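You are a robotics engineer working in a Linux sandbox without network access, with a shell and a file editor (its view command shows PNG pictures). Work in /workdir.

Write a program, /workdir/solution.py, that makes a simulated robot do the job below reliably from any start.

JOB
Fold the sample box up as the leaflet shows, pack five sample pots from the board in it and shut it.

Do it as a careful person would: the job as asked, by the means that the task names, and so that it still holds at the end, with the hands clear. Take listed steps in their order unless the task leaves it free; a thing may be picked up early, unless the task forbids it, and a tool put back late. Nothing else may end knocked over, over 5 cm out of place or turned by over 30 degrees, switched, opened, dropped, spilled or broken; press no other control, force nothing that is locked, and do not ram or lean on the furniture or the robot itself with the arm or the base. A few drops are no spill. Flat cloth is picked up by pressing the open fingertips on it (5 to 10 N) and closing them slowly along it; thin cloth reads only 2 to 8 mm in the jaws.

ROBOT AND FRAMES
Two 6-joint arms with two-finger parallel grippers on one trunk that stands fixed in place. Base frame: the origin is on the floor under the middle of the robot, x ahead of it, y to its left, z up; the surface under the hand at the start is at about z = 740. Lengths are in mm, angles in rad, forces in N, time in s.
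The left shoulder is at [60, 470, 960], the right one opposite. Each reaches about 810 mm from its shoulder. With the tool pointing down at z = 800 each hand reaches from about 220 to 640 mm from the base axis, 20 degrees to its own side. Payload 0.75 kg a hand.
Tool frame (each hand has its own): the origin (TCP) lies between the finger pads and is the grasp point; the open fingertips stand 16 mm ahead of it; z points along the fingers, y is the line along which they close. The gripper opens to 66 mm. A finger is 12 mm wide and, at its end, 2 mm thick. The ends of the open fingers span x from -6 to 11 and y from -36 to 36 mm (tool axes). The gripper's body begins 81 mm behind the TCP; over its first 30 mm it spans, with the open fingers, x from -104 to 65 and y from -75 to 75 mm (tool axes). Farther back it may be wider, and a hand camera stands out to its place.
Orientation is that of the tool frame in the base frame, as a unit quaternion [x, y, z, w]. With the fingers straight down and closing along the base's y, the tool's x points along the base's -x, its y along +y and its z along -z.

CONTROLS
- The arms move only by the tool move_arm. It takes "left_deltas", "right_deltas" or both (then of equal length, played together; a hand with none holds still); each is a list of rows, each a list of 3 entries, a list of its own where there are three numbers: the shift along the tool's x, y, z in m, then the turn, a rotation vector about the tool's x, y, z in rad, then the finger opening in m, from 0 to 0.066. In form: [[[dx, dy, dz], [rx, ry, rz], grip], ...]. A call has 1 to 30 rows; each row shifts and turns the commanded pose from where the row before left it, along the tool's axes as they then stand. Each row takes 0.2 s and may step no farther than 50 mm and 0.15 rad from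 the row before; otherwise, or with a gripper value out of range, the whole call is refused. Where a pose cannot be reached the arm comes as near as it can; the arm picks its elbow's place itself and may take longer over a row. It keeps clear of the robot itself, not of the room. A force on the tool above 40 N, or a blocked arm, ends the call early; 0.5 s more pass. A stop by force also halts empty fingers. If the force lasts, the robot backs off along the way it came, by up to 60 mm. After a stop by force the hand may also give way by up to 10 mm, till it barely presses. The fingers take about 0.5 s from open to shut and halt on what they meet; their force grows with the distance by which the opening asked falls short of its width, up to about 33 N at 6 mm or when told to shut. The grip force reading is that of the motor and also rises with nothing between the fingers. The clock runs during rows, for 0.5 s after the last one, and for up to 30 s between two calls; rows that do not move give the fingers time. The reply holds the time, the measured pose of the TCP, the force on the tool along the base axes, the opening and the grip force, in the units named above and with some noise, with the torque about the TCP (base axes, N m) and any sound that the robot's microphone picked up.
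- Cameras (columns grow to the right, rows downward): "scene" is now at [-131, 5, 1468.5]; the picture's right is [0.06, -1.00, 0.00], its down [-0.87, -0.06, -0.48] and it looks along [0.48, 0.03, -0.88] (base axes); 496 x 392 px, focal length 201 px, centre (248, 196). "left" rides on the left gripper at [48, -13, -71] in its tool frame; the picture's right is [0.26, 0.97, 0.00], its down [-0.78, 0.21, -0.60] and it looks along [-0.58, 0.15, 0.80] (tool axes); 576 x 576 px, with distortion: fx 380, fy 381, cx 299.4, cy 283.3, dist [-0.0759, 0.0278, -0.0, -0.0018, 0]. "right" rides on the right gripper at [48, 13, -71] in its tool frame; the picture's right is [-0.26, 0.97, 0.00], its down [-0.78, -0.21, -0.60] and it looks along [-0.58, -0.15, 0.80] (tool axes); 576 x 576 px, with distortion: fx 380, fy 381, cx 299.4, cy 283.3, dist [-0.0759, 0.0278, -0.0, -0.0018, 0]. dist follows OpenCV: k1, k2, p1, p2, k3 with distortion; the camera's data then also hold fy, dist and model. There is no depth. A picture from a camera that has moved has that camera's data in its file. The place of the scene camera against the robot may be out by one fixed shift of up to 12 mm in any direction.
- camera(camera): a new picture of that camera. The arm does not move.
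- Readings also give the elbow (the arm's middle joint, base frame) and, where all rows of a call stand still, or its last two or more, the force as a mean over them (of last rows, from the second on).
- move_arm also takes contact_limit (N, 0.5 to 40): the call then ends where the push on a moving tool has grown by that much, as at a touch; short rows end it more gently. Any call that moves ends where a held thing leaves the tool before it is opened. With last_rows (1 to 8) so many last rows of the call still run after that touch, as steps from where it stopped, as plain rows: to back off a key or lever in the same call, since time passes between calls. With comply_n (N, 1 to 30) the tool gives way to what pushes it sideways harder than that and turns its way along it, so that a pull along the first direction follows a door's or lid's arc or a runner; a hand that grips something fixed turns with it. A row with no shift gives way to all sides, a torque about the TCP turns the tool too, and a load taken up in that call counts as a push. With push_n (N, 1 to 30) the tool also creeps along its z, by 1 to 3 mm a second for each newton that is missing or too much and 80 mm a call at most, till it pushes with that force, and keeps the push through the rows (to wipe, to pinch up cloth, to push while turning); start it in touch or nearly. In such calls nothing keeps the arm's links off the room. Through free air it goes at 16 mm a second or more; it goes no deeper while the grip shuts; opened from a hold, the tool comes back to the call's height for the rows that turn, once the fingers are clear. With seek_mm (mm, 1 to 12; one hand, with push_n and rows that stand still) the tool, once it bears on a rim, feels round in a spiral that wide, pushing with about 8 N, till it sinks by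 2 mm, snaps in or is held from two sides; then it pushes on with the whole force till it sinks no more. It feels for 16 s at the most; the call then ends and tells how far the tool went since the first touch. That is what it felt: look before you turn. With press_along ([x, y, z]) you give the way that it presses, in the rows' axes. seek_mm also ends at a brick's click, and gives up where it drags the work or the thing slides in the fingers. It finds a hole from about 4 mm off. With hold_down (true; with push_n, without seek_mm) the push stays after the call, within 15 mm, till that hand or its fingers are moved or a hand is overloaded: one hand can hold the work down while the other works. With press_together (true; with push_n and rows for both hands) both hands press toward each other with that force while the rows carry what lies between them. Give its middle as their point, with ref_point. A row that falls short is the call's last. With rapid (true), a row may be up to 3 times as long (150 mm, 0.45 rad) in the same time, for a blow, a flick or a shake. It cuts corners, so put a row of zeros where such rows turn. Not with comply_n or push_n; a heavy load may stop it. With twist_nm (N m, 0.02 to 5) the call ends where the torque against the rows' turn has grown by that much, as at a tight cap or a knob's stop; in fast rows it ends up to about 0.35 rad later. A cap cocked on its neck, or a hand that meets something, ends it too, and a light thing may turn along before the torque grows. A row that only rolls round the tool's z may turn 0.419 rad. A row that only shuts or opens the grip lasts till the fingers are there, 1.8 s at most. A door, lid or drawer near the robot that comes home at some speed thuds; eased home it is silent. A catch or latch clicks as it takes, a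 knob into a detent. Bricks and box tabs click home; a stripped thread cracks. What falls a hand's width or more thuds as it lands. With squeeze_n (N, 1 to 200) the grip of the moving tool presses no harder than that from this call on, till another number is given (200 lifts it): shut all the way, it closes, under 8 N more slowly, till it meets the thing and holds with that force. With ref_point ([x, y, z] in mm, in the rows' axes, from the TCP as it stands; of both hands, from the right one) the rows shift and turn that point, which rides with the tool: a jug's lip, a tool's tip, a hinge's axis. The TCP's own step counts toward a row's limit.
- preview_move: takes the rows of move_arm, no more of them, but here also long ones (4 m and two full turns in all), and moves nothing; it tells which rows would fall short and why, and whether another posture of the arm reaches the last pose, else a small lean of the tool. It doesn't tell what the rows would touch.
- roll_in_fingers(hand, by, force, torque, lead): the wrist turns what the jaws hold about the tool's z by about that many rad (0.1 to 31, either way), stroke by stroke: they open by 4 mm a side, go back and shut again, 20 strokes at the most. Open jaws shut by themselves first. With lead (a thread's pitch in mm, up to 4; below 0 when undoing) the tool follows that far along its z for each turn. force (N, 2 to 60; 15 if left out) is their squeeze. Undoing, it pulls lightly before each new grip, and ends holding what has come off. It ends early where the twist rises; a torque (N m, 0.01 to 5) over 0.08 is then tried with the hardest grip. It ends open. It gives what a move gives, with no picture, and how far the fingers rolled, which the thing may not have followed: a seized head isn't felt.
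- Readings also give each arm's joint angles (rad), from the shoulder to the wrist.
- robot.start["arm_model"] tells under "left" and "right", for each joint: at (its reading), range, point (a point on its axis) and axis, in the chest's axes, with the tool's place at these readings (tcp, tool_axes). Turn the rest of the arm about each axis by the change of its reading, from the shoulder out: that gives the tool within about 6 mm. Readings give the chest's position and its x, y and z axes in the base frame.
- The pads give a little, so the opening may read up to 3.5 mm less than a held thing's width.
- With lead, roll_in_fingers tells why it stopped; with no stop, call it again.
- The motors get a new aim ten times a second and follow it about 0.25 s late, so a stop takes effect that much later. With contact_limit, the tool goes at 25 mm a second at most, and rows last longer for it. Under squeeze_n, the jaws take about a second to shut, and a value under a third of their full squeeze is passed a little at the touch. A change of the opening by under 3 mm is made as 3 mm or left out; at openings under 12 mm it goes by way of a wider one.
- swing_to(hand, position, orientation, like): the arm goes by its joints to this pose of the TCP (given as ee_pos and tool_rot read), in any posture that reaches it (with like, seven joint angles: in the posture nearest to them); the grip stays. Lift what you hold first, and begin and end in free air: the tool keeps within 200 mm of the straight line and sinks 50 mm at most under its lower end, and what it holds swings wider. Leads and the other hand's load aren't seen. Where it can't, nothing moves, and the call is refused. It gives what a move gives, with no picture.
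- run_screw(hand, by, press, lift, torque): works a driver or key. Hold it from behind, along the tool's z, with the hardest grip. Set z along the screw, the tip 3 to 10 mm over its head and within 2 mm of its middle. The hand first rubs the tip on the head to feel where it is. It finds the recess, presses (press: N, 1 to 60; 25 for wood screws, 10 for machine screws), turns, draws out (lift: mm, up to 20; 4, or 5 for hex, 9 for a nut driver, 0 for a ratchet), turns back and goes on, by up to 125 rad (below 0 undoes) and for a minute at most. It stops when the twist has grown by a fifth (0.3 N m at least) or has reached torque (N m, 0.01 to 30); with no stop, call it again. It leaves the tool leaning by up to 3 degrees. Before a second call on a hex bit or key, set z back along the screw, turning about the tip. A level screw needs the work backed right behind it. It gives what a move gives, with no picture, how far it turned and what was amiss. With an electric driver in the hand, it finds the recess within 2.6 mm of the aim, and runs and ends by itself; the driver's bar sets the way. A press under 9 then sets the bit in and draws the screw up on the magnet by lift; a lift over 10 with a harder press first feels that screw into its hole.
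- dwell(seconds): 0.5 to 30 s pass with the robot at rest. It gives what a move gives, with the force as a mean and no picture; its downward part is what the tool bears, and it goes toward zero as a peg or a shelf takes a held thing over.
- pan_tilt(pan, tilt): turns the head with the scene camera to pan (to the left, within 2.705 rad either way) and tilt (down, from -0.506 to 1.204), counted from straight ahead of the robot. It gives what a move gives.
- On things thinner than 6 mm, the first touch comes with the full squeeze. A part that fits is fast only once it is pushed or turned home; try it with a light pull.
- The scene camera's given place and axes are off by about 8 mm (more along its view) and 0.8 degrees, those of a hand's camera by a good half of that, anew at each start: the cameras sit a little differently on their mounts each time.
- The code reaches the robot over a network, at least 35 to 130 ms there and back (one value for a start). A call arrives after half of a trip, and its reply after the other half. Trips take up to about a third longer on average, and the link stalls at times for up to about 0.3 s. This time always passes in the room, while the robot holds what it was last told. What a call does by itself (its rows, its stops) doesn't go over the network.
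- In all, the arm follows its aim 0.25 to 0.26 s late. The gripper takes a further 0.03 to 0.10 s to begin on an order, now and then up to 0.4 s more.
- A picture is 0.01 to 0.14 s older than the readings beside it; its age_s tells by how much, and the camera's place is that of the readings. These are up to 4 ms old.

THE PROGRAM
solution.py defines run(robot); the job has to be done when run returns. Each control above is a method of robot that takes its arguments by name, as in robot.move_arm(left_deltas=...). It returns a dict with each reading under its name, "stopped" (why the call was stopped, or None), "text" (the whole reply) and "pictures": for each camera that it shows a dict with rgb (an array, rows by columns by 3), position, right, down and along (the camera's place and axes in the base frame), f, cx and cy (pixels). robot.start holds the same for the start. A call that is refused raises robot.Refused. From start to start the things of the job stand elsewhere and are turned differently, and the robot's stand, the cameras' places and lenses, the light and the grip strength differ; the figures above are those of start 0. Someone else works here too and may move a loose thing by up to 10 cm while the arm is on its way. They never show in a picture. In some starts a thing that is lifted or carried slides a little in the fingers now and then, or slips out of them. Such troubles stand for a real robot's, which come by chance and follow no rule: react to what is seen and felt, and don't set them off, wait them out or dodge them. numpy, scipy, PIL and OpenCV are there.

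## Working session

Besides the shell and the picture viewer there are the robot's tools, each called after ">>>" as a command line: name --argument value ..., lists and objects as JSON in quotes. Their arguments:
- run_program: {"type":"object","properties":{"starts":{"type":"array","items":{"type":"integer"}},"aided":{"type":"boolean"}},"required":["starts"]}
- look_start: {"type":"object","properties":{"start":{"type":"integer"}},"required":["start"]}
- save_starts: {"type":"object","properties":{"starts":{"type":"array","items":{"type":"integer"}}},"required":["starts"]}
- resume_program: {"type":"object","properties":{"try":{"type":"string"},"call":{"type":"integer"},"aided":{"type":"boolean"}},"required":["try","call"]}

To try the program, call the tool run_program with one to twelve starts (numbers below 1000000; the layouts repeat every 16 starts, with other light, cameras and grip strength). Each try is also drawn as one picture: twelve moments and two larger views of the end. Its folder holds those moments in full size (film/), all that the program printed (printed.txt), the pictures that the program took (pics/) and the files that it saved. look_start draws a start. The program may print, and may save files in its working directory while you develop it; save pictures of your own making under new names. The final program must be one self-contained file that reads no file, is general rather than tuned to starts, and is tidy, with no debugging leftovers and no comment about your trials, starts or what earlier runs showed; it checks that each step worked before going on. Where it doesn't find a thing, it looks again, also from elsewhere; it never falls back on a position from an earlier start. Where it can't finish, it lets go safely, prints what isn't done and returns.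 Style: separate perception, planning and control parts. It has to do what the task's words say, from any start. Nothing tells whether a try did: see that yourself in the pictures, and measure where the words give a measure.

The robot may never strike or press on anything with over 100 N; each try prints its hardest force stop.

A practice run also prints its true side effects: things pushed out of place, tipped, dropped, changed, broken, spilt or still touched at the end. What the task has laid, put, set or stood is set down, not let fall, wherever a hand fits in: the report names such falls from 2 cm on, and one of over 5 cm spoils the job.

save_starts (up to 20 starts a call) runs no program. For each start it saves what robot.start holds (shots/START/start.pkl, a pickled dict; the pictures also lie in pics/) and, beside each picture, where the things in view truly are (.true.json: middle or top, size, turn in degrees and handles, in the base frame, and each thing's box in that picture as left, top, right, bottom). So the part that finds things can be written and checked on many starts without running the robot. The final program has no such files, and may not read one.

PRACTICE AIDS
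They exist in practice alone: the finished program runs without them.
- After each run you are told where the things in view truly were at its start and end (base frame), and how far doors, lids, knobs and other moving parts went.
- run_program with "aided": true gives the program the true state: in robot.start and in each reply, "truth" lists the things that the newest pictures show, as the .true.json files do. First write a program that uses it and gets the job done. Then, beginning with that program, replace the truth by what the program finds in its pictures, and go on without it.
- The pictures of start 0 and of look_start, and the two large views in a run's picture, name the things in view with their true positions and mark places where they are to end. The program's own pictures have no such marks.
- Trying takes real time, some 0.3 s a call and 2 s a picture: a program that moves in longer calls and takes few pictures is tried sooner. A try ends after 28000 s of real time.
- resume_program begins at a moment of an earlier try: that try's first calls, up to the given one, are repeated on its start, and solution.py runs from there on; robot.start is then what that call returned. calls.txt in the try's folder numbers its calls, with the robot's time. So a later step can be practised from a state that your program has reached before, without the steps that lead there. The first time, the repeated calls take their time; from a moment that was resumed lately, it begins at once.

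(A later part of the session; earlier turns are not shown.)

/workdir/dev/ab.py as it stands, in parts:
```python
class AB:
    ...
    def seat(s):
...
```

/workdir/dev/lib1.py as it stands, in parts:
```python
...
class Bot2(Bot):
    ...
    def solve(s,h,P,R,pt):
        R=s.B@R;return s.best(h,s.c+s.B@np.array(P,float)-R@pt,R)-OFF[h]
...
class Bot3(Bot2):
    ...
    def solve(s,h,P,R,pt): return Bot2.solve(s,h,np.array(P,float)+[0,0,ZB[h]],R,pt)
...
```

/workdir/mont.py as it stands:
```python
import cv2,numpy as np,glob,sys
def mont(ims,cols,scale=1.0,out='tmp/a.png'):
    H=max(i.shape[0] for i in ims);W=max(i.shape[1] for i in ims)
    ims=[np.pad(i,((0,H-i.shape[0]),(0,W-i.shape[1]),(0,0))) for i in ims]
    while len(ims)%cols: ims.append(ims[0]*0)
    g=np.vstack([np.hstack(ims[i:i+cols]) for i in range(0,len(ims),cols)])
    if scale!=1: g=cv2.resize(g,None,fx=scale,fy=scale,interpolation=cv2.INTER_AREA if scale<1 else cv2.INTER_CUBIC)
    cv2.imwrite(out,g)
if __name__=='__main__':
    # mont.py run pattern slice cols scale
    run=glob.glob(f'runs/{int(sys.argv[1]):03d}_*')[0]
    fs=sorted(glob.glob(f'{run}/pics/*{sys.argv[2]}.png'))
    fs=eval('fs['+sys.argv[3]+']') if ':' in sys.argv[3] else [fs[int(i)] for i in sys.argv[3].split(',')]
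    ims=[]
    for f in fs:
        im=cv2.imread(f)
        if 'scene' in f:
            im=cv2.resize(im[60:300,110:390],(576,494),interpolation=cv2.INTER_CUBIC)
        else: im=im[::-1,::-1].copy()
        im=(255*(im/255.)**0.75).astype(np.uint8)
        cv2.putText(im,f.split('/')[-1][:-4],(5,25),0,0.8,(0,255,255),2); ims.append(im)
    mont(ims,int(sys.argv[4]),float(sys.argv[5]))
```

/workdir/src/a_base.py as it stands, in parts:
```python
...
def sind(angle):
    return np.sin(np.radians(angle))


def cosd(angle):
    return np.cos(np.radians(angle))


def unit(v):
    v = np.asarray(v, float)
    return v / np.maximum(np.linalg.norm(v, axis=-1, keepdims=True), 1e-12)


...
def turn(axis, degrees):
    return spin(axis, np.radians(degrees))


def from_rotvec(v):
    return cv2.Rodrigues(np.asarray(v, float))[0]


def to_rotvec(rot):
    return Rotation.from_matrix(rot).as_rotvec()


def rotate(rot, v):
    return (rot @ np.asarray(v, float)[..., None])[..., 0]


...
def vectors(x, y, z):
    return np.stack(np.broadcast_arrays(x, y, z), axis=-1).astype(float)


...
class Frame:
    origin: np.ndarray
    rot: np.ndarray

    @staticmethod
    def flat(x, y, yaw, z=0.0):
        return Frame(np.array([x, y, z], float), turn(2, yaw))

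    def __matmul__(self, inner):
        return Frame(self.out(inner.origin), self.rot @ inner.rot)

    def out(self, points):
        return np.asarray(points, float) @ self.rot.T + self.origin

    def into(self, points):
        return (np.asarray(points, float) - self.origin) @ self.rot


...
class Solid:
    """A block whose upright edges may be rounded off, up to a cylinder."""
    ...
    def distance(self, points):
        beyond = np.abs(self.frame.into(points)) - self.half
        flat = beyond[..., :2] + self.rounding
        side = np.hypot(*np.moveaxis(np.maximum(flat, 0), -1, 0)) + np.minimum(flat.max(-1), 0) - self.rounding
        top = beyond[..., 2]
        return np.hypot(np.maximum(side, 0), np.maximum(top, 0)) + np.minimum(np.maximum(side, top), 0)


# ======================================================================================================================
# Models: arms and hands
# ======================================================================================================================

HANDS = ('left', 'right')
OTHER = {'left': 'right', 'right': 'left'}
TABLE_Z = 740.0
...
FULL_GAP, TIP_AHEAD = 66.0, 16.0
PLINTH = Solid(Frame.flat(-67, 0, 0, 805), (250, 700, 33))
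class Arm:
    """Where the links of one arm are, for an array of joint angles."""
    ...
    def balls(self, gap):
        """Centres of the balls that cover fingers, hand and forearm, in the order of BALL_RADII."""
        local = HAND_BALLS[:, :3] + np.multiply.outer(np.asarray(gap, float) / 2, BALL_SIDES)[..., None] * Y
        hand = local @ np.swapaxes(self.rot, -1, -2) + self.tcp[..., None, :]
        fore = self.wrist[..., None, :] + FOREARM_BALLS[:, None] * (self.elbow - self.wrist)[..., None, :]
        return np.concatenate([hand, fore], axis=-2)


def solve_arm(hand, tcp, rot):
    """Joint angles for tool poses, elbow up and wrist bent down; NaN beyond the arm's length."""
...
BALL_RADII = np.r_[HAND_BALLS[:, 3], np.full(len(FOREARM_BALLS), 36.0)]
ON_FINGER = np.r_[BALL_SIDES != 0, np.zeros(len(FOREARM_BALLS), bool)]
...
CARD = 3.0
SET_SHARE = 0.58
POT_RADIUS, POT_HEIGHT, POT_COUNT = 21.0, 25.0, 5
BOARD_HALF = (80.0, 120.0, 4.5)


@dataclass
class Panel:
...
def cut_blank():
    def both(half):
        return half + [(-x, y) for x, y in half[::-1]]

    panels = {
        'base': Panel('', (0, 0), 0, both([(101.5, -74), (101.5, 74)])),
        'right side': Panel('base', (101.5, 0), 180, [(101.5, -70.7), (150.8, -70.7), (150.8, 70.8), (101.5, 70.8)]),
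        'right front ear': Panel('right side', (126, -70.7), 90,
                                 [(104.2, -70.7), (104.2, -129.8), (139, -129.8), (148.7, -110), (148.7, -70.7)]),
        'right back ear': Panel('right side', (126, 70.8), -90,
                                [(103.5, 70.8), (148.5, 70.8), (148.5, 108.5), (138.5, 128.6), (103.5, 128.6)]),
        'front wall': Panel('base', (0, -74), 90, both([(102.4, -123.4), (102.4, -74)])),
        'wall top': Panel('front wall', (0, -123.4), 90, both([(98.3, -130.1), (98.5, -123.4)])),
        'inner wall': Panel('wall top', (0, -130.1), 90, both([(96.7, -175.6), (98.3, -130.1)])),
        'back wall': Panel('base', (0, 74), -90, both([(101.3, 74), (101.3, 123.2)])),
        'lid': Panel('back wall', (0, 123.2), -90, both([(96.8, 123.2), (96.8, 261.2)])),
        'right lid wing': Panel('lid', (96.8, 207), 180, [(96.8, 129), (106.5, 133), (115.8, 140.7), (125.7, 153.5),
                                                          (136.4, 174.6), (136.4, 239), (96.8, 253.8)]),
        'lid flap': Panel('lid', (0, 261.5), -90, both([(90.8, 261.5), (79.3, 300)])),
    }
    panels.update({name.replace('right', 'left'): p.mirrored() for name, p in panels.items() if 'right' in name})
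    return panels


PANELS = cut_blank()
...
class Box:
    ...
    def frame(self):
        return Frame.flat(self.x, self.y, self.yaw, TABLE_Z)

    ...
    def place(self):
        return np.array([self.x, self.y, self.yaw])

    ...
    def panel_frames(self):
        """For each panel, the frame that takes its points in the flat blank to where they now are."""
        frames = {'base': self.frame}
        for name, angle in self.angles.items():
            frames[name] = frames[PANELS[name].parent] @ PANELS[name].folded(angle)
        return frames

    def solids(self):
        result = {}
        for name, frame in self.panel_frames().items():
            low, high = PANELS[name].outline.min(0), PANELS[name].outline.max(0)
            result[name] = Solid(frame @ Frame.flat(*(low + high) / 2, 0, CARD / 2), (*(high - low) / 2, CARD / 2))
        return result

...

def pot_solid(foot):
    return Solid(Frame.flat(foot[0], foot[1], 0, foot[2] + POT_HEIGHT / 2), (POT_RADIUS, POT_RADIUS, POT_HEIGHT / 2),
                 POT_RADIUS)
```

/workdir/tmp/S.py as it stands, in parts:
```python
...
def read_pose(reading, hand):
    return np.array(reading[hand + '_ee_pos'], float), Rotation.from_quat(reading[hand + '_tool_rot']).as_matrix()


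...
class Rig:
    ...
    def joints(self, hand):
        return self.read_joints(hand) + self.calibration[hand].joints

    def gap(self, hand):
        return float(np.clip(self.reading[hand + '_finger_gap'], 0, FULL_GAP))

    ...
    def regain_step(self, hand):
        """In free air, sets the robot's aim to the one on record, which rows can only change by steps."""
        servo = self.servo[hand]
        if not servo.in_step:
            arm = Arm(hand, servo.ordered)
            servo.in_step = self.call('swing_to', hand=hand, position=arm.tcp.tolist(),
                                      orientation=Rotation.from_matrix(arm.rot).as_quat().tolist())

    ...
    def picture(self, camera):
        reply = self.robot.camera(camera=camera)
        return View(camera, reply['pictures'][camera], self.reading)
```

View /workdir/tmp/a.png

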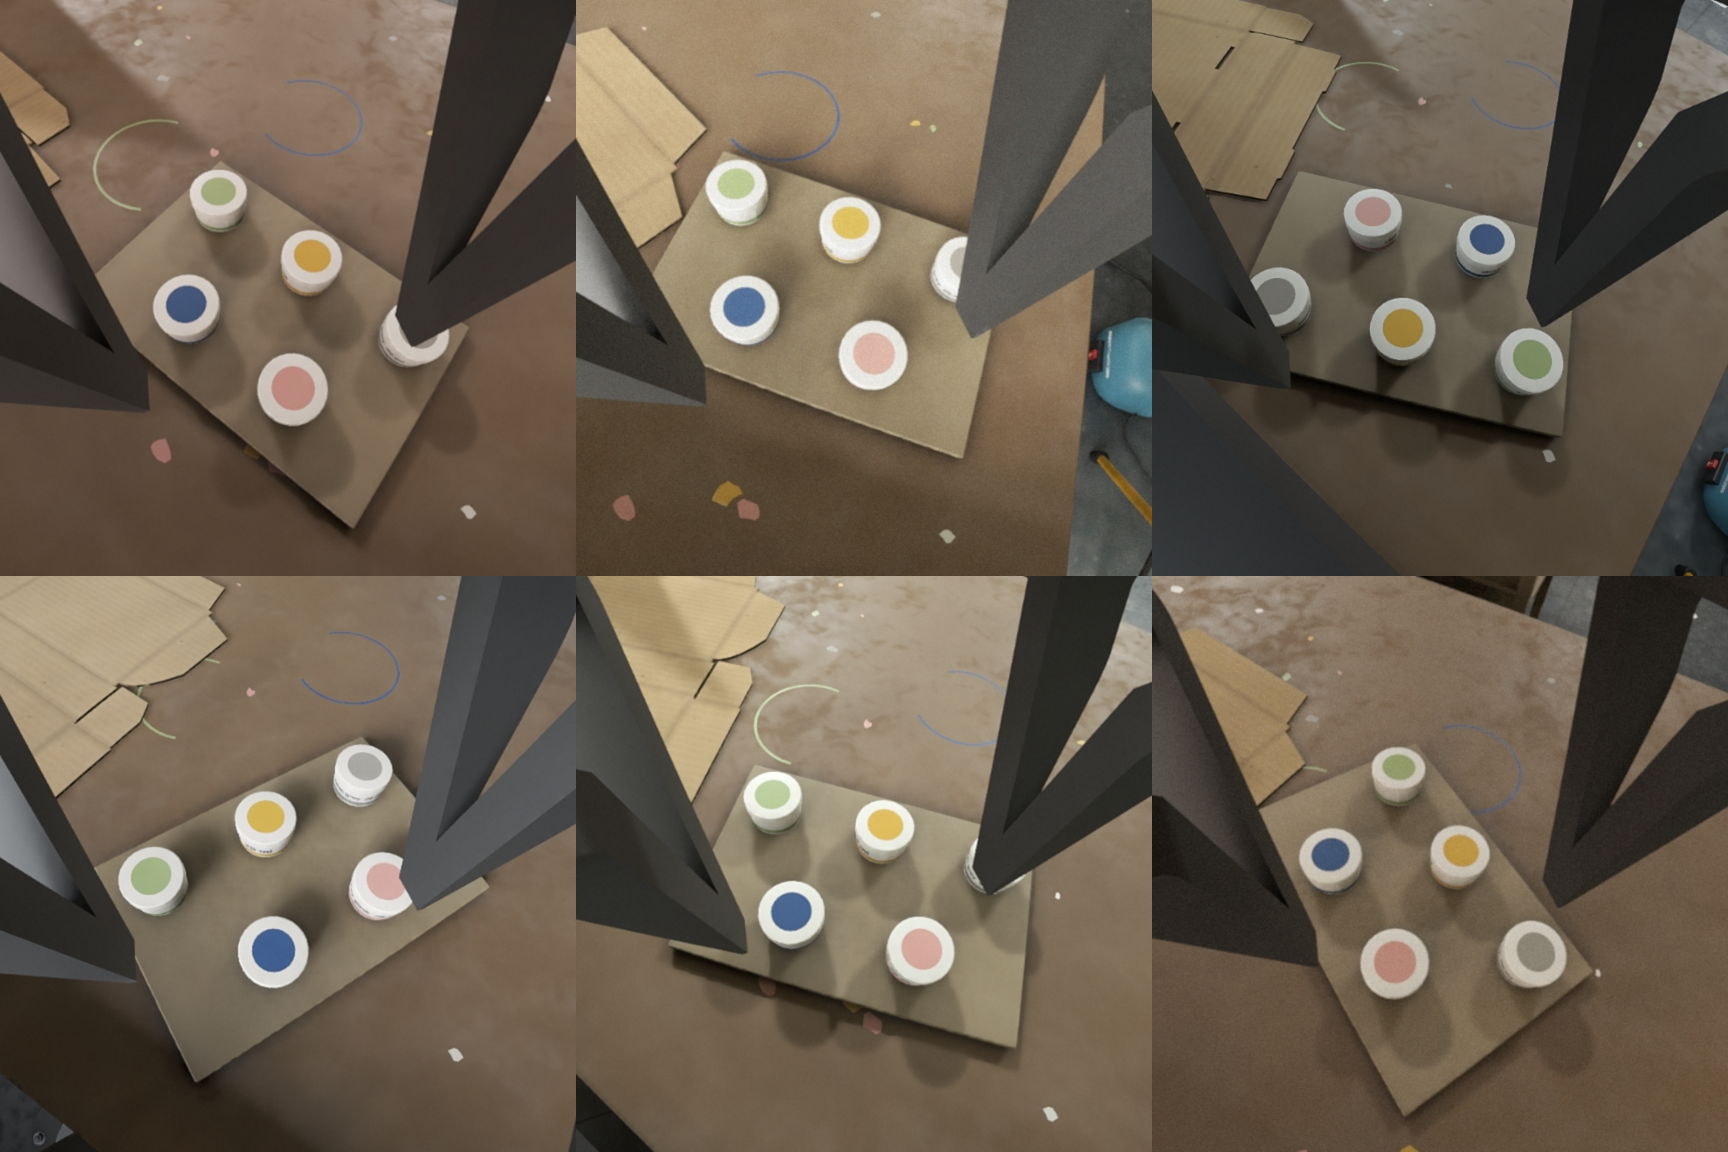

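```bash
cd /workdir && python3 - <<'E'
s=open('src/a_base.py').read()
s=s.replace('''        return np.hypot(np.maximum(side, 0), np.maximum(top, 0)) + np.minimum(np.maximum(side, top), 0)
''','''        return np.hypot(np.maximum(side, 0), np.maximum(top, 0)) + np.minimum(np.maximum(side, top), 0)

    def hides(self, eye, points, margin=0.0):
        start = self.frame.into(eye)
        ray = self.frame.into(points) - start + 1e-9
        half = np.add(self.half, margin)
        one, other = (-half - start) / ray, (half - start) / ray
        return np.maximum(np.minimum(one, other).max(-1), 0) < np.minimum(np.maximum(one, other).min(-1), 1)
''')
s=s.replace('''    def __matmul__(self, inner):
        return Frame(self.out(inner.origin), self.rot @ inner.rot)
''','''    @staticmethod
    def of_step(step):
        """The frame that is shifted by the first three numbers and turned by the last three."""
        return Frame(np.array(step[:3], float), from_rotvec(np.radians(step[3:])))

    def __matmul__(self, inner):
        return Frame(self.out(inner.origin), self.rot @ inner.rot)
''')
s=s.replace('''def pot_solid(foot):''','''def on_table(place):
    return Frame.flat(*place, TABLE_Z)


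def board_solid(place):
    return Solid(on_table(place) @ Frame.flat(0, 0, 0, BOARD_HALF[2]), BOARD_HALF)


def leaflet_solids(place):
    """The leaning sheet and the plate that it stands on."""
    (half, foot, _), (_, top, height) = LEAFLET_SHEET[1:3]
    sheet = Frame(np.array([0, (foot + top) / 2, height / 2]), turn(0, np.degrees(np.arctan2(height, top - foot))))
    return [Solid(on_table(place) @ sheet, (half, np.hypot(height, top - foot) / 2, 2)),
            Solid(on_table(place) @ Frame.flat(0, 0, 0, 10), (half, -foot, 10))]


def pot_solid(foot):''')
s=s.replace('''BOARD_HALF = (80.0, 120.0, 4.5)
''','''BOARD_HALF = (80.0, 120.0, 4.5)
LEAFLET_SHEET = np.array([(-210, -96.5, 0), (210, -96.5, 0), (210, 40, 265), (-210, 40, 265)])
TAB_SPAN, TAB_LENGTH, SLOT_SPAN, SLOT_ROW = (39, 72), 2.8, (38, 74), (-69.5, -65.5)
''')
s=s.replace("return Frame.flat(self.x, self.y, self.yaw, TABLE_Z)","return on_table(self.place)")
open('src/a_base.py','w').write(s)
E
cat > src/b_vision.py <<'E'


# ======================================================================================================================
# Perception: models of the things are laid over the pictures and moved until their edges match
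# ======================================================================================================================

# How the logarithms of red, green and blue rise from the surroundings into a thing; UNKNOWN takes any change.
CARD_TONE, BOARD_TONE, WHITE_TONE, UNKNOWN = np.array([[-1.2, 3.4, -1.2], [-3, 6.3, -3], [0, 0, 0.8], [0, 0, 0]])
ANY_TONES = np.array([[0, 1, 0], [-1, 2, -1], [1.5, 0, -1.5]], np.float32)
CLEAR_EDGE = 0.2
JOINT_DOUBT = np.radians([0.5, 1.2, 1.5, 2.0, 3.0, 2.0])
MOUNT_DOUBT = {'scene': (8, 8, 8, 0.8, 0.8, 0.8), 'left': (4, 4, 4, 0.3, 0.3, 0.3), 'right': (4, 4, 4, 0.3, 0.3, 0.3)}
POSE_DOUBT = (0.8, 0.8, 0.8, 0.2, 0.2, 0.2)


@dataclass
class Calibration:
    """How one arm and its camera, or the scene camera, differ from what the readings say."""
    joints: np.ndarray = field(default_factory=lambda: np.zeros(6))
    shift: np.ndarray = field(default_factory=lambda: np.zeros(3))
    mount: np.ndarray = field(default_factory=lambda: np.zeros(6))
    touched: bool = False


def read_pose(reading, hand):
    return np.array(reading[hand + '_ee_pos'], float), Rotation.from_quat(reading[hand + '_tool_rot']).as_matrix()


def read_joints(reading, hand):
    return solve_arm(hand, *read_pose(reading, hand))


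def read_gap(reading, hand):
    return float(np.clip(reading[hand + '_finger_gap'], 0, FULL_GAP))


class View:
    """One picture and the place of the camera that took it."""

    def __init__(self, camera, picture, reading, calibrations):
        self.camera, self.calibrations = camera, calibrations
        self.tones = np.log(cv2.GaussianBlur(picture['rgb'].astype(np.float32), (0, 0), 0.8) + 10)
        self.focal = np.array([picture['f'], picture.get('fy', picture['f'])])
        self.centre = np.array([picture['cx'], picture['cy']])
        self.distortion = np.array(picture.get('dist', np.zeros(5)), float)
        self.joints = {hand: read_joints(reading, hand) for hand in HANDS}
        self.gaps = {hand: read_gap(reading, hand) for hand in HANDS}
        axes = Rotation.from_matrix(np.column_stack([picture['right'], picture['down'], picture['along']]))
        self.mounted = Frame(np.array(picture['position'], float), axes.as_matrix())
        if camera in HANDS:
            tool = Frame(*read_pose(reading, camera))
            self.mounted = Frame(tool.into(self.mounted.origin), tool.rot.T @ self.mounted.rot)
        self.nudge = np.zeros(6)
        self.blind = self.find_blind()

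    def carrier(self):
        """The true frame of the hand that carries the camera."""
        if self.camera not in HANDS:
            return Frame.flat(0, 0, 0)
        calibration = self.calibrations[self.camera]
        arm = Arm(self.camera, self.joints[self.camera] + calibration.joints)
        return Frame(arm.tcp + calibration.shift, arm.rot) @ Frame.of_step(self.nudge)

    def frame(self):
        return self.carrier() @ self.mounted @ Frame.of_step(self.calibrations[self.camera].mount)

    def project(self, points):
        """Pixels of points given in the camera's frame."""
        flat = points[..., :2] / np.maximum(points[..., 2:], 1)
        x, y = flat[..., 0], flat[..., 1]
        k1, k2, p1, p2, _ = self.distortion
        r2 = np.minimum(x * x + y * y, 2.5)
        skew = np.stack([2 * p1 * x * y + p2 * (r2 + 2 * x * x), p1 * (r2 + 2 * y * y) + 2 * p2 * x * y], -1)
        return (flat * (1 + k1 * r2 + k2 * r2 * r2)[..., None] + skew) * self.focal + self.centre

    def rays(self, pixels):
        matrix = np.array([[self.focal[0], 0, self.centre[0]], [0, self.focal[1], self.centre[1]], Z])
        flat = cv2.undistortPoints(np.asarray(pixels, float).reshape(-1, 1, 2), matrix, self.distortion)[:, 0]
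        return unit(vectors(*flat.T, 1)) @ self.frame().rot.T

    def find_blind(self, cell=4):
        """The pixels in which the robot itself, or the rim of the picture, is in the way."""
        rows, columns = self.tones.shape[:2]
        grid = np.stack(np.meshgrid(np.arange(cell / 2, columns, cell), np.arange(cell / 2, rows, cell)), -1)
        eye, rays = self.frame().origin, self.rays(grid)
        blind = PLINTH.hides(eye, eye + 1500 * rays, 6)
        for hand in HANDS:
            own = hand == self.camera
            centres = Arm(hand, self.joints[hand] + self.calibrations[hand].joints).balls(self.gaps[hand]) - eye
            centres, radii = (centres[ON_FINGER], BALL_RADII[ON_FINGER] + 4) if own else (centres, BALL_RADII + 8)
            ahead = np.maximum(rays @ centres.T, 0)
            blind |= ((centres ** 2).sum(-1) - ahead ** 2 < radii ** 2).any(-1)
        blind = cv2.resize(blind.reshape(grid.shape[:2]).astype(np.uint8), (columns, rows), interpolation=0)
        return np.pad(blind[3:-3, 3:-3], 3, constant_values=1) > 0

    def index(self, pixels):
        rows, columns = self.blind.shape
        return (np.clip(pixels[..., 1] + 0.5, 0, rows - 1).astype(int),
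                np.clip(pixels[..., 0] + 0.5, 0, columns - 1).astype(int))

    def match(self, inner, outer, tone):
        """For each row of pairs of points in the camera's frame, how well the pairs lie across edges."""
        inner, outer = self.index(self.project(inner)), self.index(self.project(outer))
        strength = edge_strength(self.tones[inner] - self.tones[outer], tone) / CLEAR_EDGE
        return (np.clip(strength - 0.4, -0.4, 1) * ~(self.blind[inner] | self.blind[outer])).mean(-1)


def edge_strength(change, tone):
    strength = (change * tone).sum(-1)
    return strength if tone.any(-1).all() else np.where(tone.any(-1), strength, np.linalg.norm(change @ ANY_TONES.T, axis=-1))


@dataclass
class Edges:
    """Points on the edges of a thing, each with the way along and out of the edge, its tone and the part it is on."""
    points: np.ndarray
    along: np.ndarray
    outward: np.ndarray
    tone: np.ndarray
    part: np.ndarray

    @staticmethod
    def of_outline(corners, step, tone, part=0, closed=True):
        """For corners that run counterclockwise round a flat face."""
        corners = np.asarray(corners, float)
        ends = np.roll(corners, -1, axis=0)
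        normal = unit(np.cross(corners - corners[0], ends - corners[0]).sum(0))
        points, along = [], []
        for a, b in zip(corners, ends if closed else ends[:-1]):
            count = int(np.linalg.norm(b - a) / step + 0.3)
            points += [a + (b - a) * (i + 0.5) / count for i in range(count)]
            along += [unit(b - a)] * count
        return Edges(np.array(points), np.array(along), np.cross(along, normal), np.tile(tone, (len(points), 1)),
                     np.full(len(points), part))

    def __len__(self):
        return len(self.points)

    def __add__(self, other):
        return Edges(*(np.concatenate(pair) for pair in zip(vars(self).values(), vars(other).values())))

    def __getitem__(self, chosen):
        return Edges(*(part[chosen] for part in vars(self).values()))

    def placed(self, frames):
        origins, rots = np.array([f.origin for f in frames])[self.part], np.array([f.rot for f in frames])[self.part]
        return Edges(rotate(rots, self.points) + origins, rotate(rots, self.along), rotate(rots, self.outward),
                     self.tone, np.zeros_like(self.part))


class Shape:
    """A rigid thing on the table, with the numbers that place it: x, y and yaw."""

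    def __init__(self, values, outline=None):
        self.values, self.outline = np.array(values, float), outline

    def frames(self, view):
        return [on_table(self.values[:3])]

    def edges(self, view):
        return self.outline


def trace_blank():
    """The edges of all panels, and for each point on a crease the number of the panel that turns about it."""
    def rectangle(xs, ys):
        return vectors(np.take(sorted(xs), (0, 1, 1, 0)), np.take(sorted(ys), (0, 0, 1, 1)), CARD)

    names, traced, creases = list(PANELS), [], []
    for number, (name, panel) in enumerate(PANELS.items()):
        corners = vectors(*panel.outline.T, CARD)
        if cv2.contourArea(panel.outline.astype(np.float32), oriented=True) < 0:
            corners = corners[::-1]
        edges = Edges.of_outline(corners, 5, CARD_TONE, number)
        crease = np.zeros(len(edges), int)
        for other, neighbour in enumerate(PANELS.values()):
            beyond = (edges.points + 1.2 * edges.outward)[:, :2]
            meets = [cv2.pointPolygonTest(neighbour.outline.astype(np.float32), tuple(p), False) > 0 for p in beyond]
            if other != number:
                crease[meets] = max(number, other)
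        if name == 'inner wall':
            on_tab = (np.abs(np.abs(edges.points[:, 0]) - np.mean(TAB_SPAN)) < np.ptp(TAB_SPAN) / 2)
            edges.points[on_tab & (edges.outward[:, 1] < -0.9), 1] -= TAB_LENGTH
        traced.append(edges)
        creases.append(crease)
    for side in (-1, 1):
        slot = Edges.of_outline(rectangle(np.multiply(side, SLOT_SPAN), SLOT_ROW), 4, -CARD_TONE, names.index('base'))
        traced.append(slot)
        creases.append(np.zeros(len(slot), int))
    return sum(traced[1:], traced[0]), np.concatenate(creases)


BLANK_EDGES, BLANK_CREASES = trace_blank()


class BoxShape(Shape):
    """The box, with the angle of every panel after its place."""

    def __init__(self, box):
        super().__init__(np.r_[box.place, list(box.angles.values())])

    @property
    def box(self):
        return Box(*self.values[:3], dict(zip(list(PANELS)[1:], self.values[3:])))

    def frames(self, view):
        return list(self.box.panel_frames().values())

    def edges(self, view):
        frames, eye = self.frames(view), view.frame().origin
        angles = np.r_[90.0, self.values[3:]]
        edges = BLANK_EDGES[np.abs(angles[BLANK_CREASES]) > 30]
        creased = BLANK_CREASES[np.abs(angles[BLANK_CREASES]) > 30] > 0
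        raised = np.array([frame.rot[2, 2] < 0.97 or frame.out(PANELS[name].frame.origin)[2] > TABLE_Z + 8
                           for name, frame in zip(PANELS, frames)])[edges.part]
        edges.tone[raised | creased] = UNKNOWN
        edges.points[raised, 2] = CARD / 2
        placed = edges.placed(frames)
        near = placed.points + 5 * unit(eye - placed.points)
        hidden = [solid.hides(eye, near) & (edges.part != part) for part, solid in enumerate(self.box.solids().values())]
        return edges[~np.any(hidden, axis=0)]


class PotShape(Shape):
    """A pot, placed by x, y, an idle yaw and the height of its foot over the table."""

    def frames(self, view):
        return [Frame.flat(*self.values[:2], 0, TABLE_Z + self.values[3])]

    def edges(self, view):
        circle = np.linspace(0, 360, 36, endpoint=False)
        outward = vectors(cosd(circle), sind(circle), 0)
        rim = Edges(POT_RADIUS * outward + POT_HEIGHT * Z, np.cross(Z, outward), outward,
                    np.tile(WHITE_TONE, (len(circle), 1)), np.zeros(len(circle), int))
        rim.points[outward @ self.frames(view)[0].into(view.frame().origin) > POT_RADIUS, 2] -= POT_LID
        return rim


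class Fingers(Shape):
    """The two open fingers of the hand that carries the camera."""

    def frames(self, view):
        return [view.carrier()]

    def edges(self, view):
        lines = []
        for side in (-1, 1):
            inner, outer = vectors([-1.14, 9.12], side * (view.gaps[view.camera] / 2 - 0.18), TIP_AHEAD)
            corners = [inner + vectors(-10.2, 2.4 * side, -30), inner, outer, outer + vectors(5, 10.7 * side, -25)]
            lines.append(Edges.of_outline(corners, 1.6, UNKNOWN, closed=False))
        return lines[0] + lines[1]


class Sighting:
    """One thing in one view: where its edges should show, and where edges do show nearby."""

    def __init__(self, view, shape, screens=()):
        self.view, self.shape, self.screens = view, shape, screens

    def visible(self):
        edges = self.shape.edges(self.view)
        points, frame = edges.placed(self.shape.frames(self.view)).points, self.view.frame()
        local = frame.into(points)
        seen = local[:, 2] > 20
        if not isinstance(self.shape, Fingers):
            seen &= ~self.view.blind[self.view.index(self.view.project(local))]
        for solid in self.screens:
            seen &= ~solid.hides(frame.origin, points)
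        return edges[seen]

    def pixels(self, offset=0.0):
        points = self.edges.placed(self.shape.frames(self.view)).points
        return self.view.project(self.view.frame().into(points + offset))

    def measure(self, reach):
        self.edges = self.visible()
        placed, pixels = self.edges.placed(self.shape.frames(self.view)), self.pixels()
        self.normals = unit(self.pixels(placed.along) - pixels)[:, ::-1] * (1, -1)
        self.normals *= np.sign(((self.pixels(placed.outward) - pixels) * self.normals).sum(-1) + 1e-9)[:, None]
        self.found, self.weights = pixels, np.zeros(len(pixels))
        if not len(pixels):
            return
        steps = np.arange(-reach - 1.5, reach + 1.6, 0.5)
        line = (pixels[:, None] + steps[:, None] * self.normals[:, None]).astype(np.float32)
        tones = cv2.remap(self.view.tones, line, None, cv2.INTER_LINEAR, borderMode=cv2.BORDER_REPLICATE)
        strength, steps = edge_strength(tones[:, :-4] - tones[:, 4:], self.edges.tone[:, None]), steps[2:-2]
        best = np.argmax((strength * np.exp(-0.5 * (steps / reach) ** 2))[:, 1:-1], axis=1) + 1
        before, peak, after = (strength[np.arange(len(best)), best + k] for k in (-1, 0, 1))
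        between = np.clip((before - after) / np.minimum(before + after - 2 * peak, -1e-6) / 2, -1, 1)
        self.found = pixels + (steps[best] + between / 2)[:, None] * self.normals
        self.weights = np.clip(2 * peak / CLEAR_EDGE - 0.3, 0, 1)

    def misses(self):
        return ((self.found - self.pixels()) * self.normals).sum(-1)

    def agreement(self):
        """For each visible point of an edge, how far the picture bears it out."""
        self.measure(4)
        return self.weights * (np.abs(self.misses()) < 2.2)


def adjust(sightings, unknowns, reaches):
    """Changes the unknowns, given as (values, expected values, doubts), until the models' edges lie on the pictures'."""
    free = [(values, i, mean, doubt) for values, means, doubts in unknowns
            for i, (mean, doubt) in enumerate(zip(np.broadcast_to(means, len(values)).tolist(), doubts)) if doubt > 0]
    for reach in reaches:
        for sighting in sightings:
            sighting.measure(reach)
        misses, weights = np.concatenate([s.misses() for s in sightings]), np.concatenate([s.weights for s in sightings])
        slopes = np.zeros((len(misses), len(free)))
        for column, (values, i, _, doubt) in enumerate(free):
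            values[i] += doubt / 100
            slopes[:, column] = 100 * (misses - np.concatenate([s.misses() for s in sightings]))
            values[i] -= doubt / 100
        astray, step = np.array([(mean - values[i]) / doubt for values, i, mean, doubt in free]), np.zeros(len(free))
        for _ in range(8):
            trust = slopes.T * weights / (1 + ((misses - slopes @ step) / (reach / 4)) ** 2) / 4
            step = np.linalg.solve(trust @ slopes + np.eye(len(free)), trust @ misses + astray)
        for (values, i, _, doubt), change in zip(free, step):
            values[i] += change * doubt


def grid(*axes):
    return np.stack(np.meshgrid(*axes, indexing='ij'), -1).reshape(-1, len(axes))


def around(middle, reach, step):
    return middle + step * np.arange(-round(reach / step), round(reach / step) + 1)


def rate_places(view, shape, places, slack, count=110):
    """How well the picture shows the thing at each of many places (x, y, yaw), give or take the slack."""
    edges = shape.edges(view).placed(shape.frames(view))
    edges = edges[np.unique(np.linspace(0, len(edges) - 1, count).astype(int))]
    home, camera = on_table(shape.values[:3]), view.frame()
    pairs = [home.into(edges.points + way * slack * edges.outward) for way in (-1, 1)]
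    ratings = []
    for some in np.array_split(places, len(places) // 2000 + 1):
        rots, origins = np.swapaxes(turn(2, some[:, 2]), 1, 2), vectors(some[:, :1], some[:, 1:2], TABLE_Z)
        ratings.append(view.match(*(camera.into(points @ rots + origins) for points in pairs), edges.tone))
    return np.concatenate(ratings)


def search(view, shape, places, step, yaw_step):
    """Puts the thing at the best of these places, which lie a step apart; tells how well it shows there."""
    ratings = rate_places(view, shape, places, step)
    best = places[np.argsort(ratings)[-40:]]
    finer = (best[:, None] + grid(*[around(0, s / 2, s / 4) for s in (step, step, yaw_step)])).reshape(-1, 3)
    ratings = rate_places(view, shape, finer, max(step / 2, 3.0), 300)
    shape.values[:3] = finer[np.argmax(ratings)]
    return ratings.max()


def align(view, shape, reach):
    """Turns a hand's view by up to so many degrees, till the thing shows where it is held to be."""
    edges = Sighting(view, shape).visible().placed(shape.frames(view))
    camera, hand = view.frame(), view.carrier()
    turns = grid(around(0, reach, 0.8), around(0, reach, 0.8), around(0, reach, 2.0))
    rots = Rotation.from_rotvec(turns, degrees=True).as_matrix()
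    slack = 0.014 * np.linalg.norm(edges.points - camera.origin, axis=1, keepdims=True)
    ratings = view.match(*(camera.into(edges.points + way * slack * edges.outward) @ rots for way in (-1, 1)), edges.tone)
    rot = view.mounted.rot @ rots[np.argmax(ratings)] @ view.mounted.rot.T
    pivot = hand.into(camera.origin)
    view.nudge[:] = np.r_[pivot - rot @ pivot, np.degrees(to_rotvec(rot))]
    view.blind = view.find_blind()


def find_mount(view):
    """From the sight of its own fingers, finds where a hand's camera sits."""
    fingers, mount = Fingers([]), view.calibrations[view.camera].mount
    sighting = Sighting(view, fingers)
    mount[:] = 0
    sighting.measure(1)
    shifts = grid(around(0, 13, 1), around(0, 12, 1), around(0, 14, 2))
    pixels = view.project(view.mounted.into(sighting.edges.points) - shifts[:, None])
    tones = cv2.GaussianBlur(view.tones, (0, 0), 1.5)
    change = tones[view.index(pixels - 3 * sighting.normals)] - tones[view.index(pixels + 3 * sighting.normals)]
    mount[:3] = shifts[np.argmax(np.minimum(edge_strength(change, UNKNOWN), 0.4).mean(-1))]
    adjust([sighting], [(mount, 0, MOUNT_DOUBT[view.camera])], (8, 5, 3))
    return sighting.agreement().mean()


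def calibrate(views, shape):
    """Finds the errors of the arms and cameras, together with the place of the box, from several views of it."""
    calibrations, sightings = views[0].calibrations, [Sighting(view, shape) for view in views]
    unknowns = [(shape.values, shape.values, (30, 30, 10))]
    for camera in sorted({view.camera for view in views}):
        unknowns.append((calibrations[camera].mount, 0, MOUNT_DOUBT[camera]))
        if camera in HANDS:
            unknowns += [(calibrations[camera].joints, 0, JOINT_DOUBT), (calibrations[camera].shift, 0, (1.5, 1.5, 1.5))]
    for view in views:
        if view.camera in HANDS:
            sightings.append(Sighting(view, Fingers([])))
            unknowns.append((view.nudge, 0, POSE_DOUBT))
    adjust(sightings, unknowns, (5, 4, 3))
    return [s.agreement().mean() for s in sightings]
E
sed -i 's/^POT_RADIUS, POT_HEIGHT, POT_COUNT = 21.0, 25.0, 5/POT_RADIUS, POT_HEIGHT, POT_LID, POT_COUNT = 21.0, 25.0, 9.0, 5/' src/a_base.py
cat > tmp/t1.py <<'E'
import sys,time;sys.path.insert(0,'.');sys.path.insert(0,'tmp')
exec(open('src/a_base.py').read()+open('src/b_vision.py').read())
import pickle,glob
from mont import mont
np.set_printoptions(precision=1,suppress=True,linewidth=220)
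def draw(view,sights,scale=1):
    im=np.clip(np.exp(view.tones)-10,0,255);im=(255*(im/255)**.75).astype(np.uint8)[...,::-1].copy();im[view.blind]=im[view.blind]*.6+[60,0,0]
    im=cv2.resize(im,None,fx=scale,fy=scale,interpolation=cv2.INTER_CUBIC)
    for s in sights:
        a=s.agreement()
        for p,w in zip(s.pixels(),a): cv2.circle(im,tuple(((p+.5)*scale).astype(int)),1,(0,int(255*w),int(255*(1-w))),-1)
    return im if view.camera=='scene' else im[::-1,::-1]
def load(s):
    L=pickle.load(open(glob.glob(f'runs/02[45]_start{s}/log.pkl')[0],'rb'));cal={c:Calibration() for c in ('scene',)+HANDS}
    T=[t for e in L for t in e['truth'] if t['name']=='sample box'][0]
    return L,[View(e['camera'],e['picture'],e['reading'],cal) for e in L],cal,np.r_[T['centre'][:2],T['yaw']]
if __name__=='__main__':
  for s in eval(sys.argv[1]):
    L,V,cal,T=load(s);t0=time.time()
    shape=BoxShape(Box(400,0,0));places=grid(np.arange(200,620,10.),np.arange(-400,500,10.),np.arange(-180,180,4.))
    r=search(V[0],shape,places,10,4);t1=time.time()
    adjust([Sighting(V[0],shape)],[(shape.values,shape.values,(30,30,10))],(3,2))
    print(s,'scene',round(r,2),shape.values[:3]-T,'%.1fs'%(t1-t0))
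    V=V[:-1]
    for h in HANDS:
        vs=[v for v in V if v.camera==h]
        if vs: print(' mount',h,round(find_mount(vs[0]),2),cal[h].mount)
        for v in vs:
            align(v,shape,7);adjust([Sighting(v,shape)],[(v.nudge,0,(25,25,25,4,4,4))],(12,8,5,3))
    ag=calibrate(V,shape)
    print(' box',shape.values[:3]-T,np.round(ag,2).tolist(),'%.1fs'%(time.time()-t1))
    for h in HANDS: print(' ',h,np.degrees(cal[h].joints),cal[h].shift,cal[h].mount,'nudge',np.abs([v.nudge for v in V if v.camera==h] or [np.zeros(6)]).max(0))
    print('  scene',cal['scene'].mount)
  mont([draw(v,[Sighting(v,shape)]+([Sighting(v,Fingers([]))] if v.camera in HANDS else [])) for v in V],4,.8)
E
python3 tmp/t1.py "[11]"
```

```text
11 scene 0.33 [-4.1 13.6  0.4] 13.5s
 mount left 0.99 [ 0.9 -4.  -8.4  0.1  0.1 -0.2]
 mount right 0.98 [-5.   1.8 -0.7  0.  -0.2 -0. ]
 box [ 2.2 -2.6 -0.2] [0.84, 0.99, 0.99, 0.98, 0.99, 0.98, 0.97, 0.98, 0.99, 0.95, 0.98, 0.56, 0.3] 4.3s
  left [-0.3 -0.  -0.3 -1.6 -2.2  0.5] [-0.7  0.6  0.1] [ 1.  -3.9 -8.3  0.1 -0.  -0.2] nudge [0.4 0.5 0.3 0.1 0.1 0.1]
  right [-0.4 -0.3 -0.   0.   0.3 -0.1] [ 0.3 -0.5  0.1] [-5.1  1.7 -0.7 -0.  -0.1  0. ] nudge [0.5 0.3 0.1 0.  0.1 0.2]
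  scene [ 2.7 -2.9 11.7 -0.   0.9  0.2]
```

View /workdir/tmp/a.png

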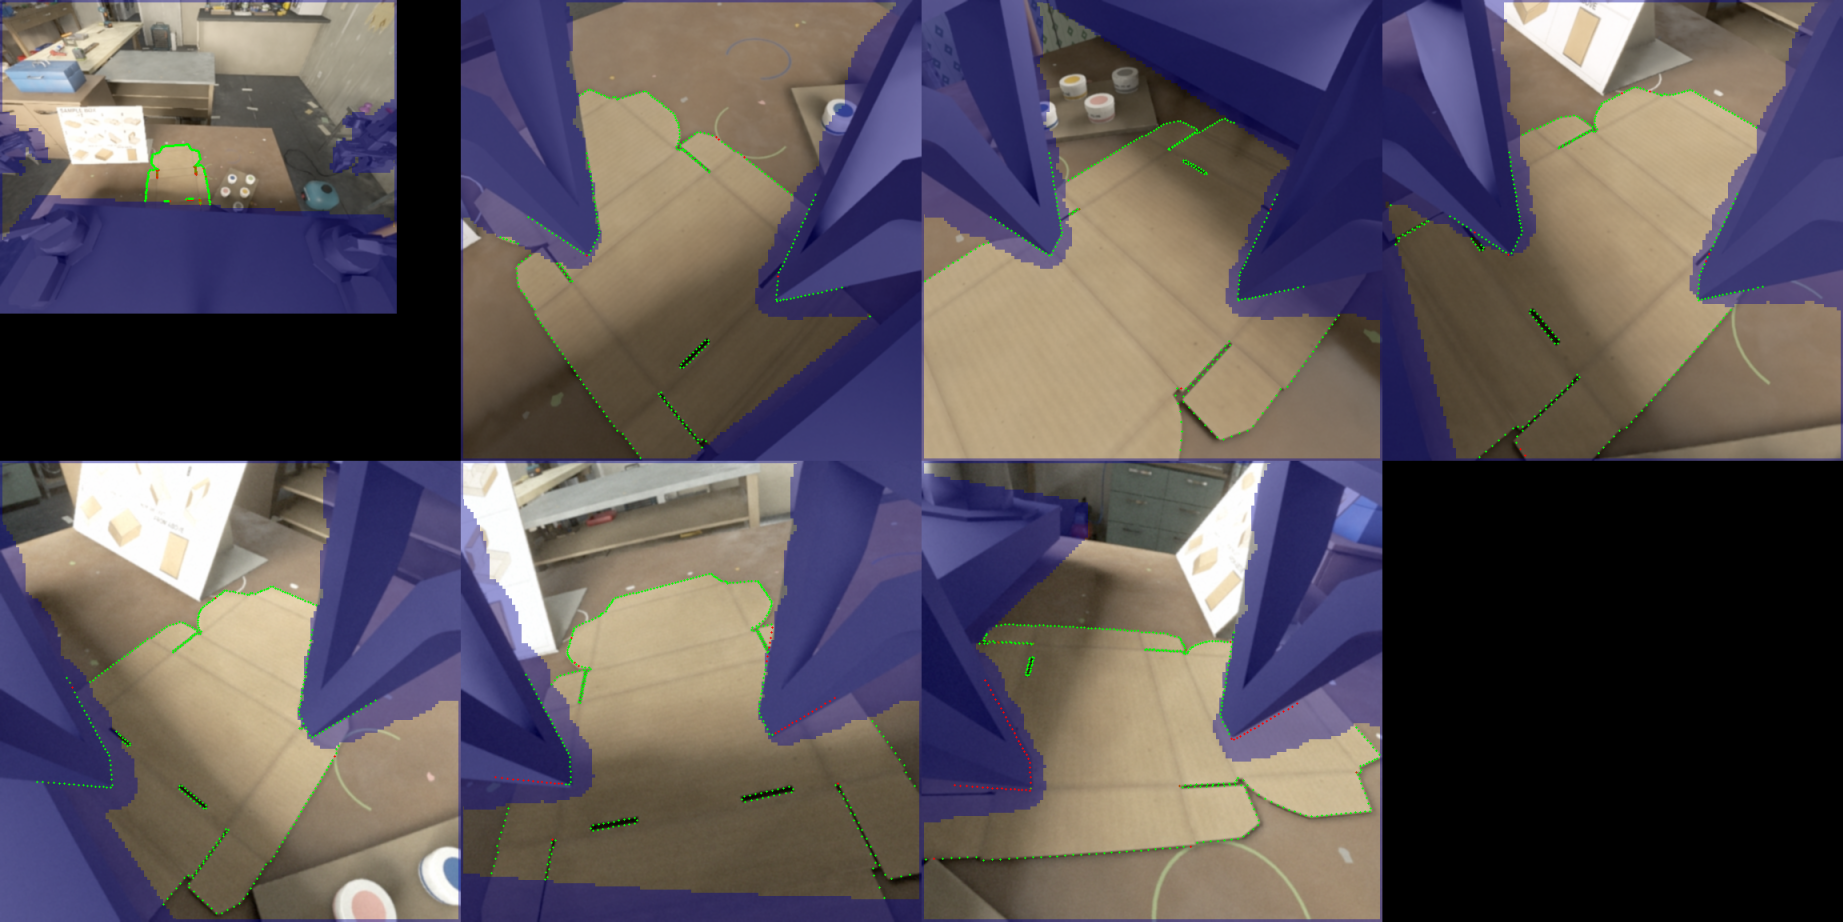

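```bash
cd /workdir && python3 - <<'E'
s=open('src/b_vision.py').read()
s=s.replace('''    """How one arm and its camera, or the scene camera, differ from what the readings say."""
    joints''','''    """Where a camera is said to sit on its hand, and how the arm and the camera differ from what is said."""
    seat: Frame = None
    joints''')
s=s.replace('''class View:
''','''def read_camera(picture):
    axes = Rotation.from_matrix(np.column_stack([picture['right'], picture['down'], picture['along']]))
    return Frame(np.array(picture['position'], float), axes.as_matrix())


def first_calibrations(start):
    seats = {hand: Frame(*read_pose(start, hand)).inverse() @ read_camera(start['pictures'][hand]) for hand in HANDS}
    return {camera: Calibration(seats.get(camera)) for camera in ('scene',) + HANDS}


class View:
''')
a=s.index("        axes = Rotation.from_matrix(np.column_stack([picture['right'], picture['down'], picture['along']]))\n        self.mounted")
b=s.index("        self.nudge = np.zeros(6)")
s=s[:a]+'''        self.mounted = calibrations[camera].seat or read_camera(picture)
        if camera in HANDS:
            tool = read_camera(picture) @ self.mounted.inverse()
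            self.joints[camera] = solve_arm(camera, tool.origin, tool.rot)
'''+s[b:]
open('src/b_vision.py','w').write(s)
s=open('src/a_base.py').read()
s=s.replace('''    def out(self, points):''','''    def inverse(self):
        return Frame(self.into(np.zeros(3)), self.rot.T)

    def out(self, points):''')
open('src/a_base.py','w').write(s)
s=open('tmp/t1.py').read()
s=s.replace("cal={c:Calibration() for c in ('scene',)+HANDS}","cal=first_calibrations(pickle.load(open(f'shots/{s}/start.pkl','rb')))")
s=s.replace("np.arange(200,620,10.),np.arange(-400,500,10.),np.arange(-180,180,4.)","np.arange(200,620,14.),np.arange(-400,500,14.),np.arange(-180,180,6.)").replace("places,10,4","places,14,6")
s=s.replace("        if vs: print(' mount',h,round(find_mount(vs[0]),2),cal[h].mount)","        if vs and (m:=find_mount(vs[0]))<.9: print(' mount',h,m)")
s=s.replace("np.round(ag,2).tolist()","'agree',round(ag[0],2),round(min(ag[1:]),2)").replace("    print('  scene',cal['scene'].mount)\n","")
open('tmp/t1.py','w').write(s)
E
(python3 tmp/t1.py "range(0,8)" > tmp/o1 2>&1 &  python3 tmp/t1.py "range(8,15)" > tmp/o2 2>&1; wait; cat tmp/o1 tmp/o2)
```

```text
<string>:796: RuntimeWarning: Mean of empty slice.
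numpy/_core/_methods.py:136: RuntimeWarning: invalid value encountered in divide
  ret = um.true_divide(
<string>:798: RuntimeWarning: Mean of empty slice.
numpy/_core/_methods.py:144: RuntimeWarning: invalid value encountered in scalar divide
  ret = ret.dtype.type(ret / rcount)
<string>:516: RuntimeWarning: invalid value encountered in cast
<string>:517: RuntimeWarning: invalid value encountered in cast
0 scene 0.55 [  1.3 -14.7   0.4] 5.0s
Traceback (most recent call last):
  File "/workdir/tmp/t1.py", line 29, in <module>
    align(v,shape,7);adjust([Sighting(v,shape)],[(v.nudge,0,(25,25,25,4,4,4))],(12,8,5,3))
    ~~~~~^^^^^^^^^^^
  File "<string>", line 774, in align
  File "<string>", line 684, in visible
IndexError: index -9223372036854775808 is out of bounds for axis 0 with size 576
<string>:796: RuntimeWarning: Mean of empty slice.
numpy/_core/_methods.py:136: RuntimeWarning: invalid value encountered in divide
  ret = um.true_divide(
<string>:798: RuntimeWarning: Mean of empty slice.
numpy/_core/_methods.py:144: RuntimeWarning: invalid value encountered in scalar divide
  ret = ret.dtype.type(ret / rcount)
<string>:516: RuntimeWarning: invalid value encountered in cast
<string>:517: RuntimeWarning: invalid value encountered in cast
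8 scene 0.4 [16.9 -6.   0. ] 5.4s
 box [ 1.3  1.7 -0.3] agree 0.9 0.87 3.9s
  left [-0.5  0.1 -0.5  1.4 -0.5 -3.9] [-0.8  0.5  0.2] [ 0.3 -2.8  4.6  0.1 -0.  -0.3] nudge [0.6 0.5 0.3 0.1 0.1 0.1]
  right [-1.2  0.6 -1.6  3.7  1.4  2.6] [ 1.1 -0.6 -0. ] [ 4.3 -4.   4.2 -0.2  0.1  0.3] nudge [0.1 0.3 0.2 0.1 0.2 0.1]
9 scene 0.31 [ 0.8 12.8  0. ] 4.8s
 box [-2.6  1.  -0.2] agree 0.86 0.9 4.1s
  left [-0.2  0.1 -0.3  0.7  0.9  0.9] [0.2 0.2 0.2] [-3.8  1.  -7.   0.3  0.3 -0.3] nudge [0.3 0.4 0.2 0.1 0.1 0.2]
  right [ 1.  -0.3  0.2 -1.4 -1.  -4.2] [-0.6 -0.2  0.2] [ 2.5 -4.1 -3.2  0.1  0.3  0.3] nudge [0.5 0.3 0.1 0.1 0.1 0.2]
10 scene 0.45 [ 4.9  1.4 -1.2] 4.7s
 box [-7.2 -3.6 -0.3] agree 0.84 0.92 4.5s
  left [ 0.3 -0.2  0.1 -1.5  1.9 -2.4] [0.5 0.1 0. ] [-1.5 -5.4  1.5 -0.1  0.  -0.6] nudge [0.5 0.9 0.4 0.1 0.2 0.2]
  right [ 0.3 -0.6  1.2  0.8 -0.4 -3.9] [-0.4 -0.1  0.6] [ 2.1  4.3  7.2 -0.2 -0.1  0.6] nudge [0.7 0.6 0.6 0.2 0.1 0.2]
11 scene 0.41 [-4.2 13.7  0.4] 4.5s
 box [ 2.3 -1.2 -0.2] agree 0.84 0.95 4.2s
  left [-0.2 -0.1 -0.3 -1.6 -2.1  0.7] [-0.6  1.2  0.1] [ 0.8 -4.1 -8.   0.1  0.  -0.2] nudge [0.4 0.8 0.3 0.1 0.1 0.1]
  right [-0.3 -0.2 -0.2  0.   0.3 -0.1] [ 0.3 -1.1  0.1] [-3.9  2.6  0.1  0.  -0.2  0.2] nudge [0.7 0.5 0.2 0.  0.1 0.2]
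12 scene 0.35 [ 1.3 -9.2  1. ] 4.3s
 box [-5.7  4.1  1.2] agree 0.86 0.92 3.3s
  left [-0.2  0.   0.1  2.5  2.1 -0.2] [ 0.7 -0.5 -0.1] [-0.6 -2.7  5.7  0.4  0.2 -0.2] nudge [0.4 0.5 0.5 0.1 0.1 0.2]
  right [ 1.3  0.9 -1.8 -2.1 -0.1  3.3] [-0.6  0.3 -0.2] [ 2.7 -2.2 -3.4 -0.4  0.1  0.1] nudge [0.7 0.6 0.7 0.1 0.2 0.1]
13 scene 0.4 [-12.7  -0.9   0.1] 4.5s
 box [-4.4 -1.1 -0.4] agree 0.96 0.93 1.8s
  left [ 0.  -1.   0.8 -1.6 -0.7 -3.2] [-0.2  0.   0.3] [ 1.   0.9 -1.2 -0.1  0.2 -0.3] nudge [0.6 0.3 0.2 0.2 0.2 0.2]
  right [0. 0. 0. 0. 0. 0.] [0. 0. 0.] [0. 0. 0. 0. 0. 0.] nudge [0. 0. 0. 0. 0. 0.]
14 scene 0.41 [-3.6 18.1 -0.9] 4.5s
Traceback (most recent call last):
  File "/workdir/tmp/t1.py", line 29, in <module>
    align(v,shape,7);adjust([Sighting(v,shape)],[(v.nudge,0,(25,25,25,4,4,4))],(12,8,5,3))
    ~~~~~^^^^^^^^^^^
  File "<string>", line 774, in align
  File "<string>", line 684, in visible
IndexError: index -9223372036854775808 is out of bounds for axis 0 with size 576
```

```bash
cd /workdir && cat > tmp/t0.py <<'E'
exec(open('tmp/t1.py').read().split("if __name__")[0])
L=pickle.load(open('runs/024_start0/log.pkl','rb'));cal=first_calibrations(pickle.load(open('shots/0/start.pkl','rb')))
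for e in L[1:]:
    h=e['camera'];r=e['reading'];tool=read_camera(e['picture'])@cal[h].seat.inverse()
    q=np.array(r[h+'_joint angles'])[[0,1,3,4,5,6]]
    print(h,np.degrees(q),np.degrees(read_joints(r,h)),tool.origin-read_pose(r,h)[0],Arm(h,q).tcp-read_pose(r,h)[0])
E
python3 tmp/t0.py
```

```text
left [37.2  8.7 98.7  1.9 86.5  4.9] [-37.2   8.7  98.7  -1.9  86.5  -5. ] [ 0.2  0.1 -0.2] [ -0.1 424.6  -0.2]
left [  15.2   16.6   98.5    0.8   64.2 -107. ] [-15.1  16.6  98.6  -0.9  64.2 107.1] [ 0.3  0.3 -0.1] [  0.4 223.1   0.2]
left [ 46.4  26.4  82.3   0.1  70.2 104.1] [ -46.4   26.4   82.3   -0.    70.2 -104.3] [ 0.4 -0.3  0.1] [ -0.3 687.8   0.5]
right [ 56.5  65.4  14.4   1.7  84.1 -52. ] [ 56.5  65.6  14.2   1.8  84.2 -51.9] [1.6 0.7 0.9] [-0.  0.  1.]
right [40.7 17.2 94.6  0.9 82.6  3.8] [40.7 17.2 94.6  0.8 82.5  3.8] [-0.5 -1.1  0.1] [-0.3 -0.3  0.1]
```

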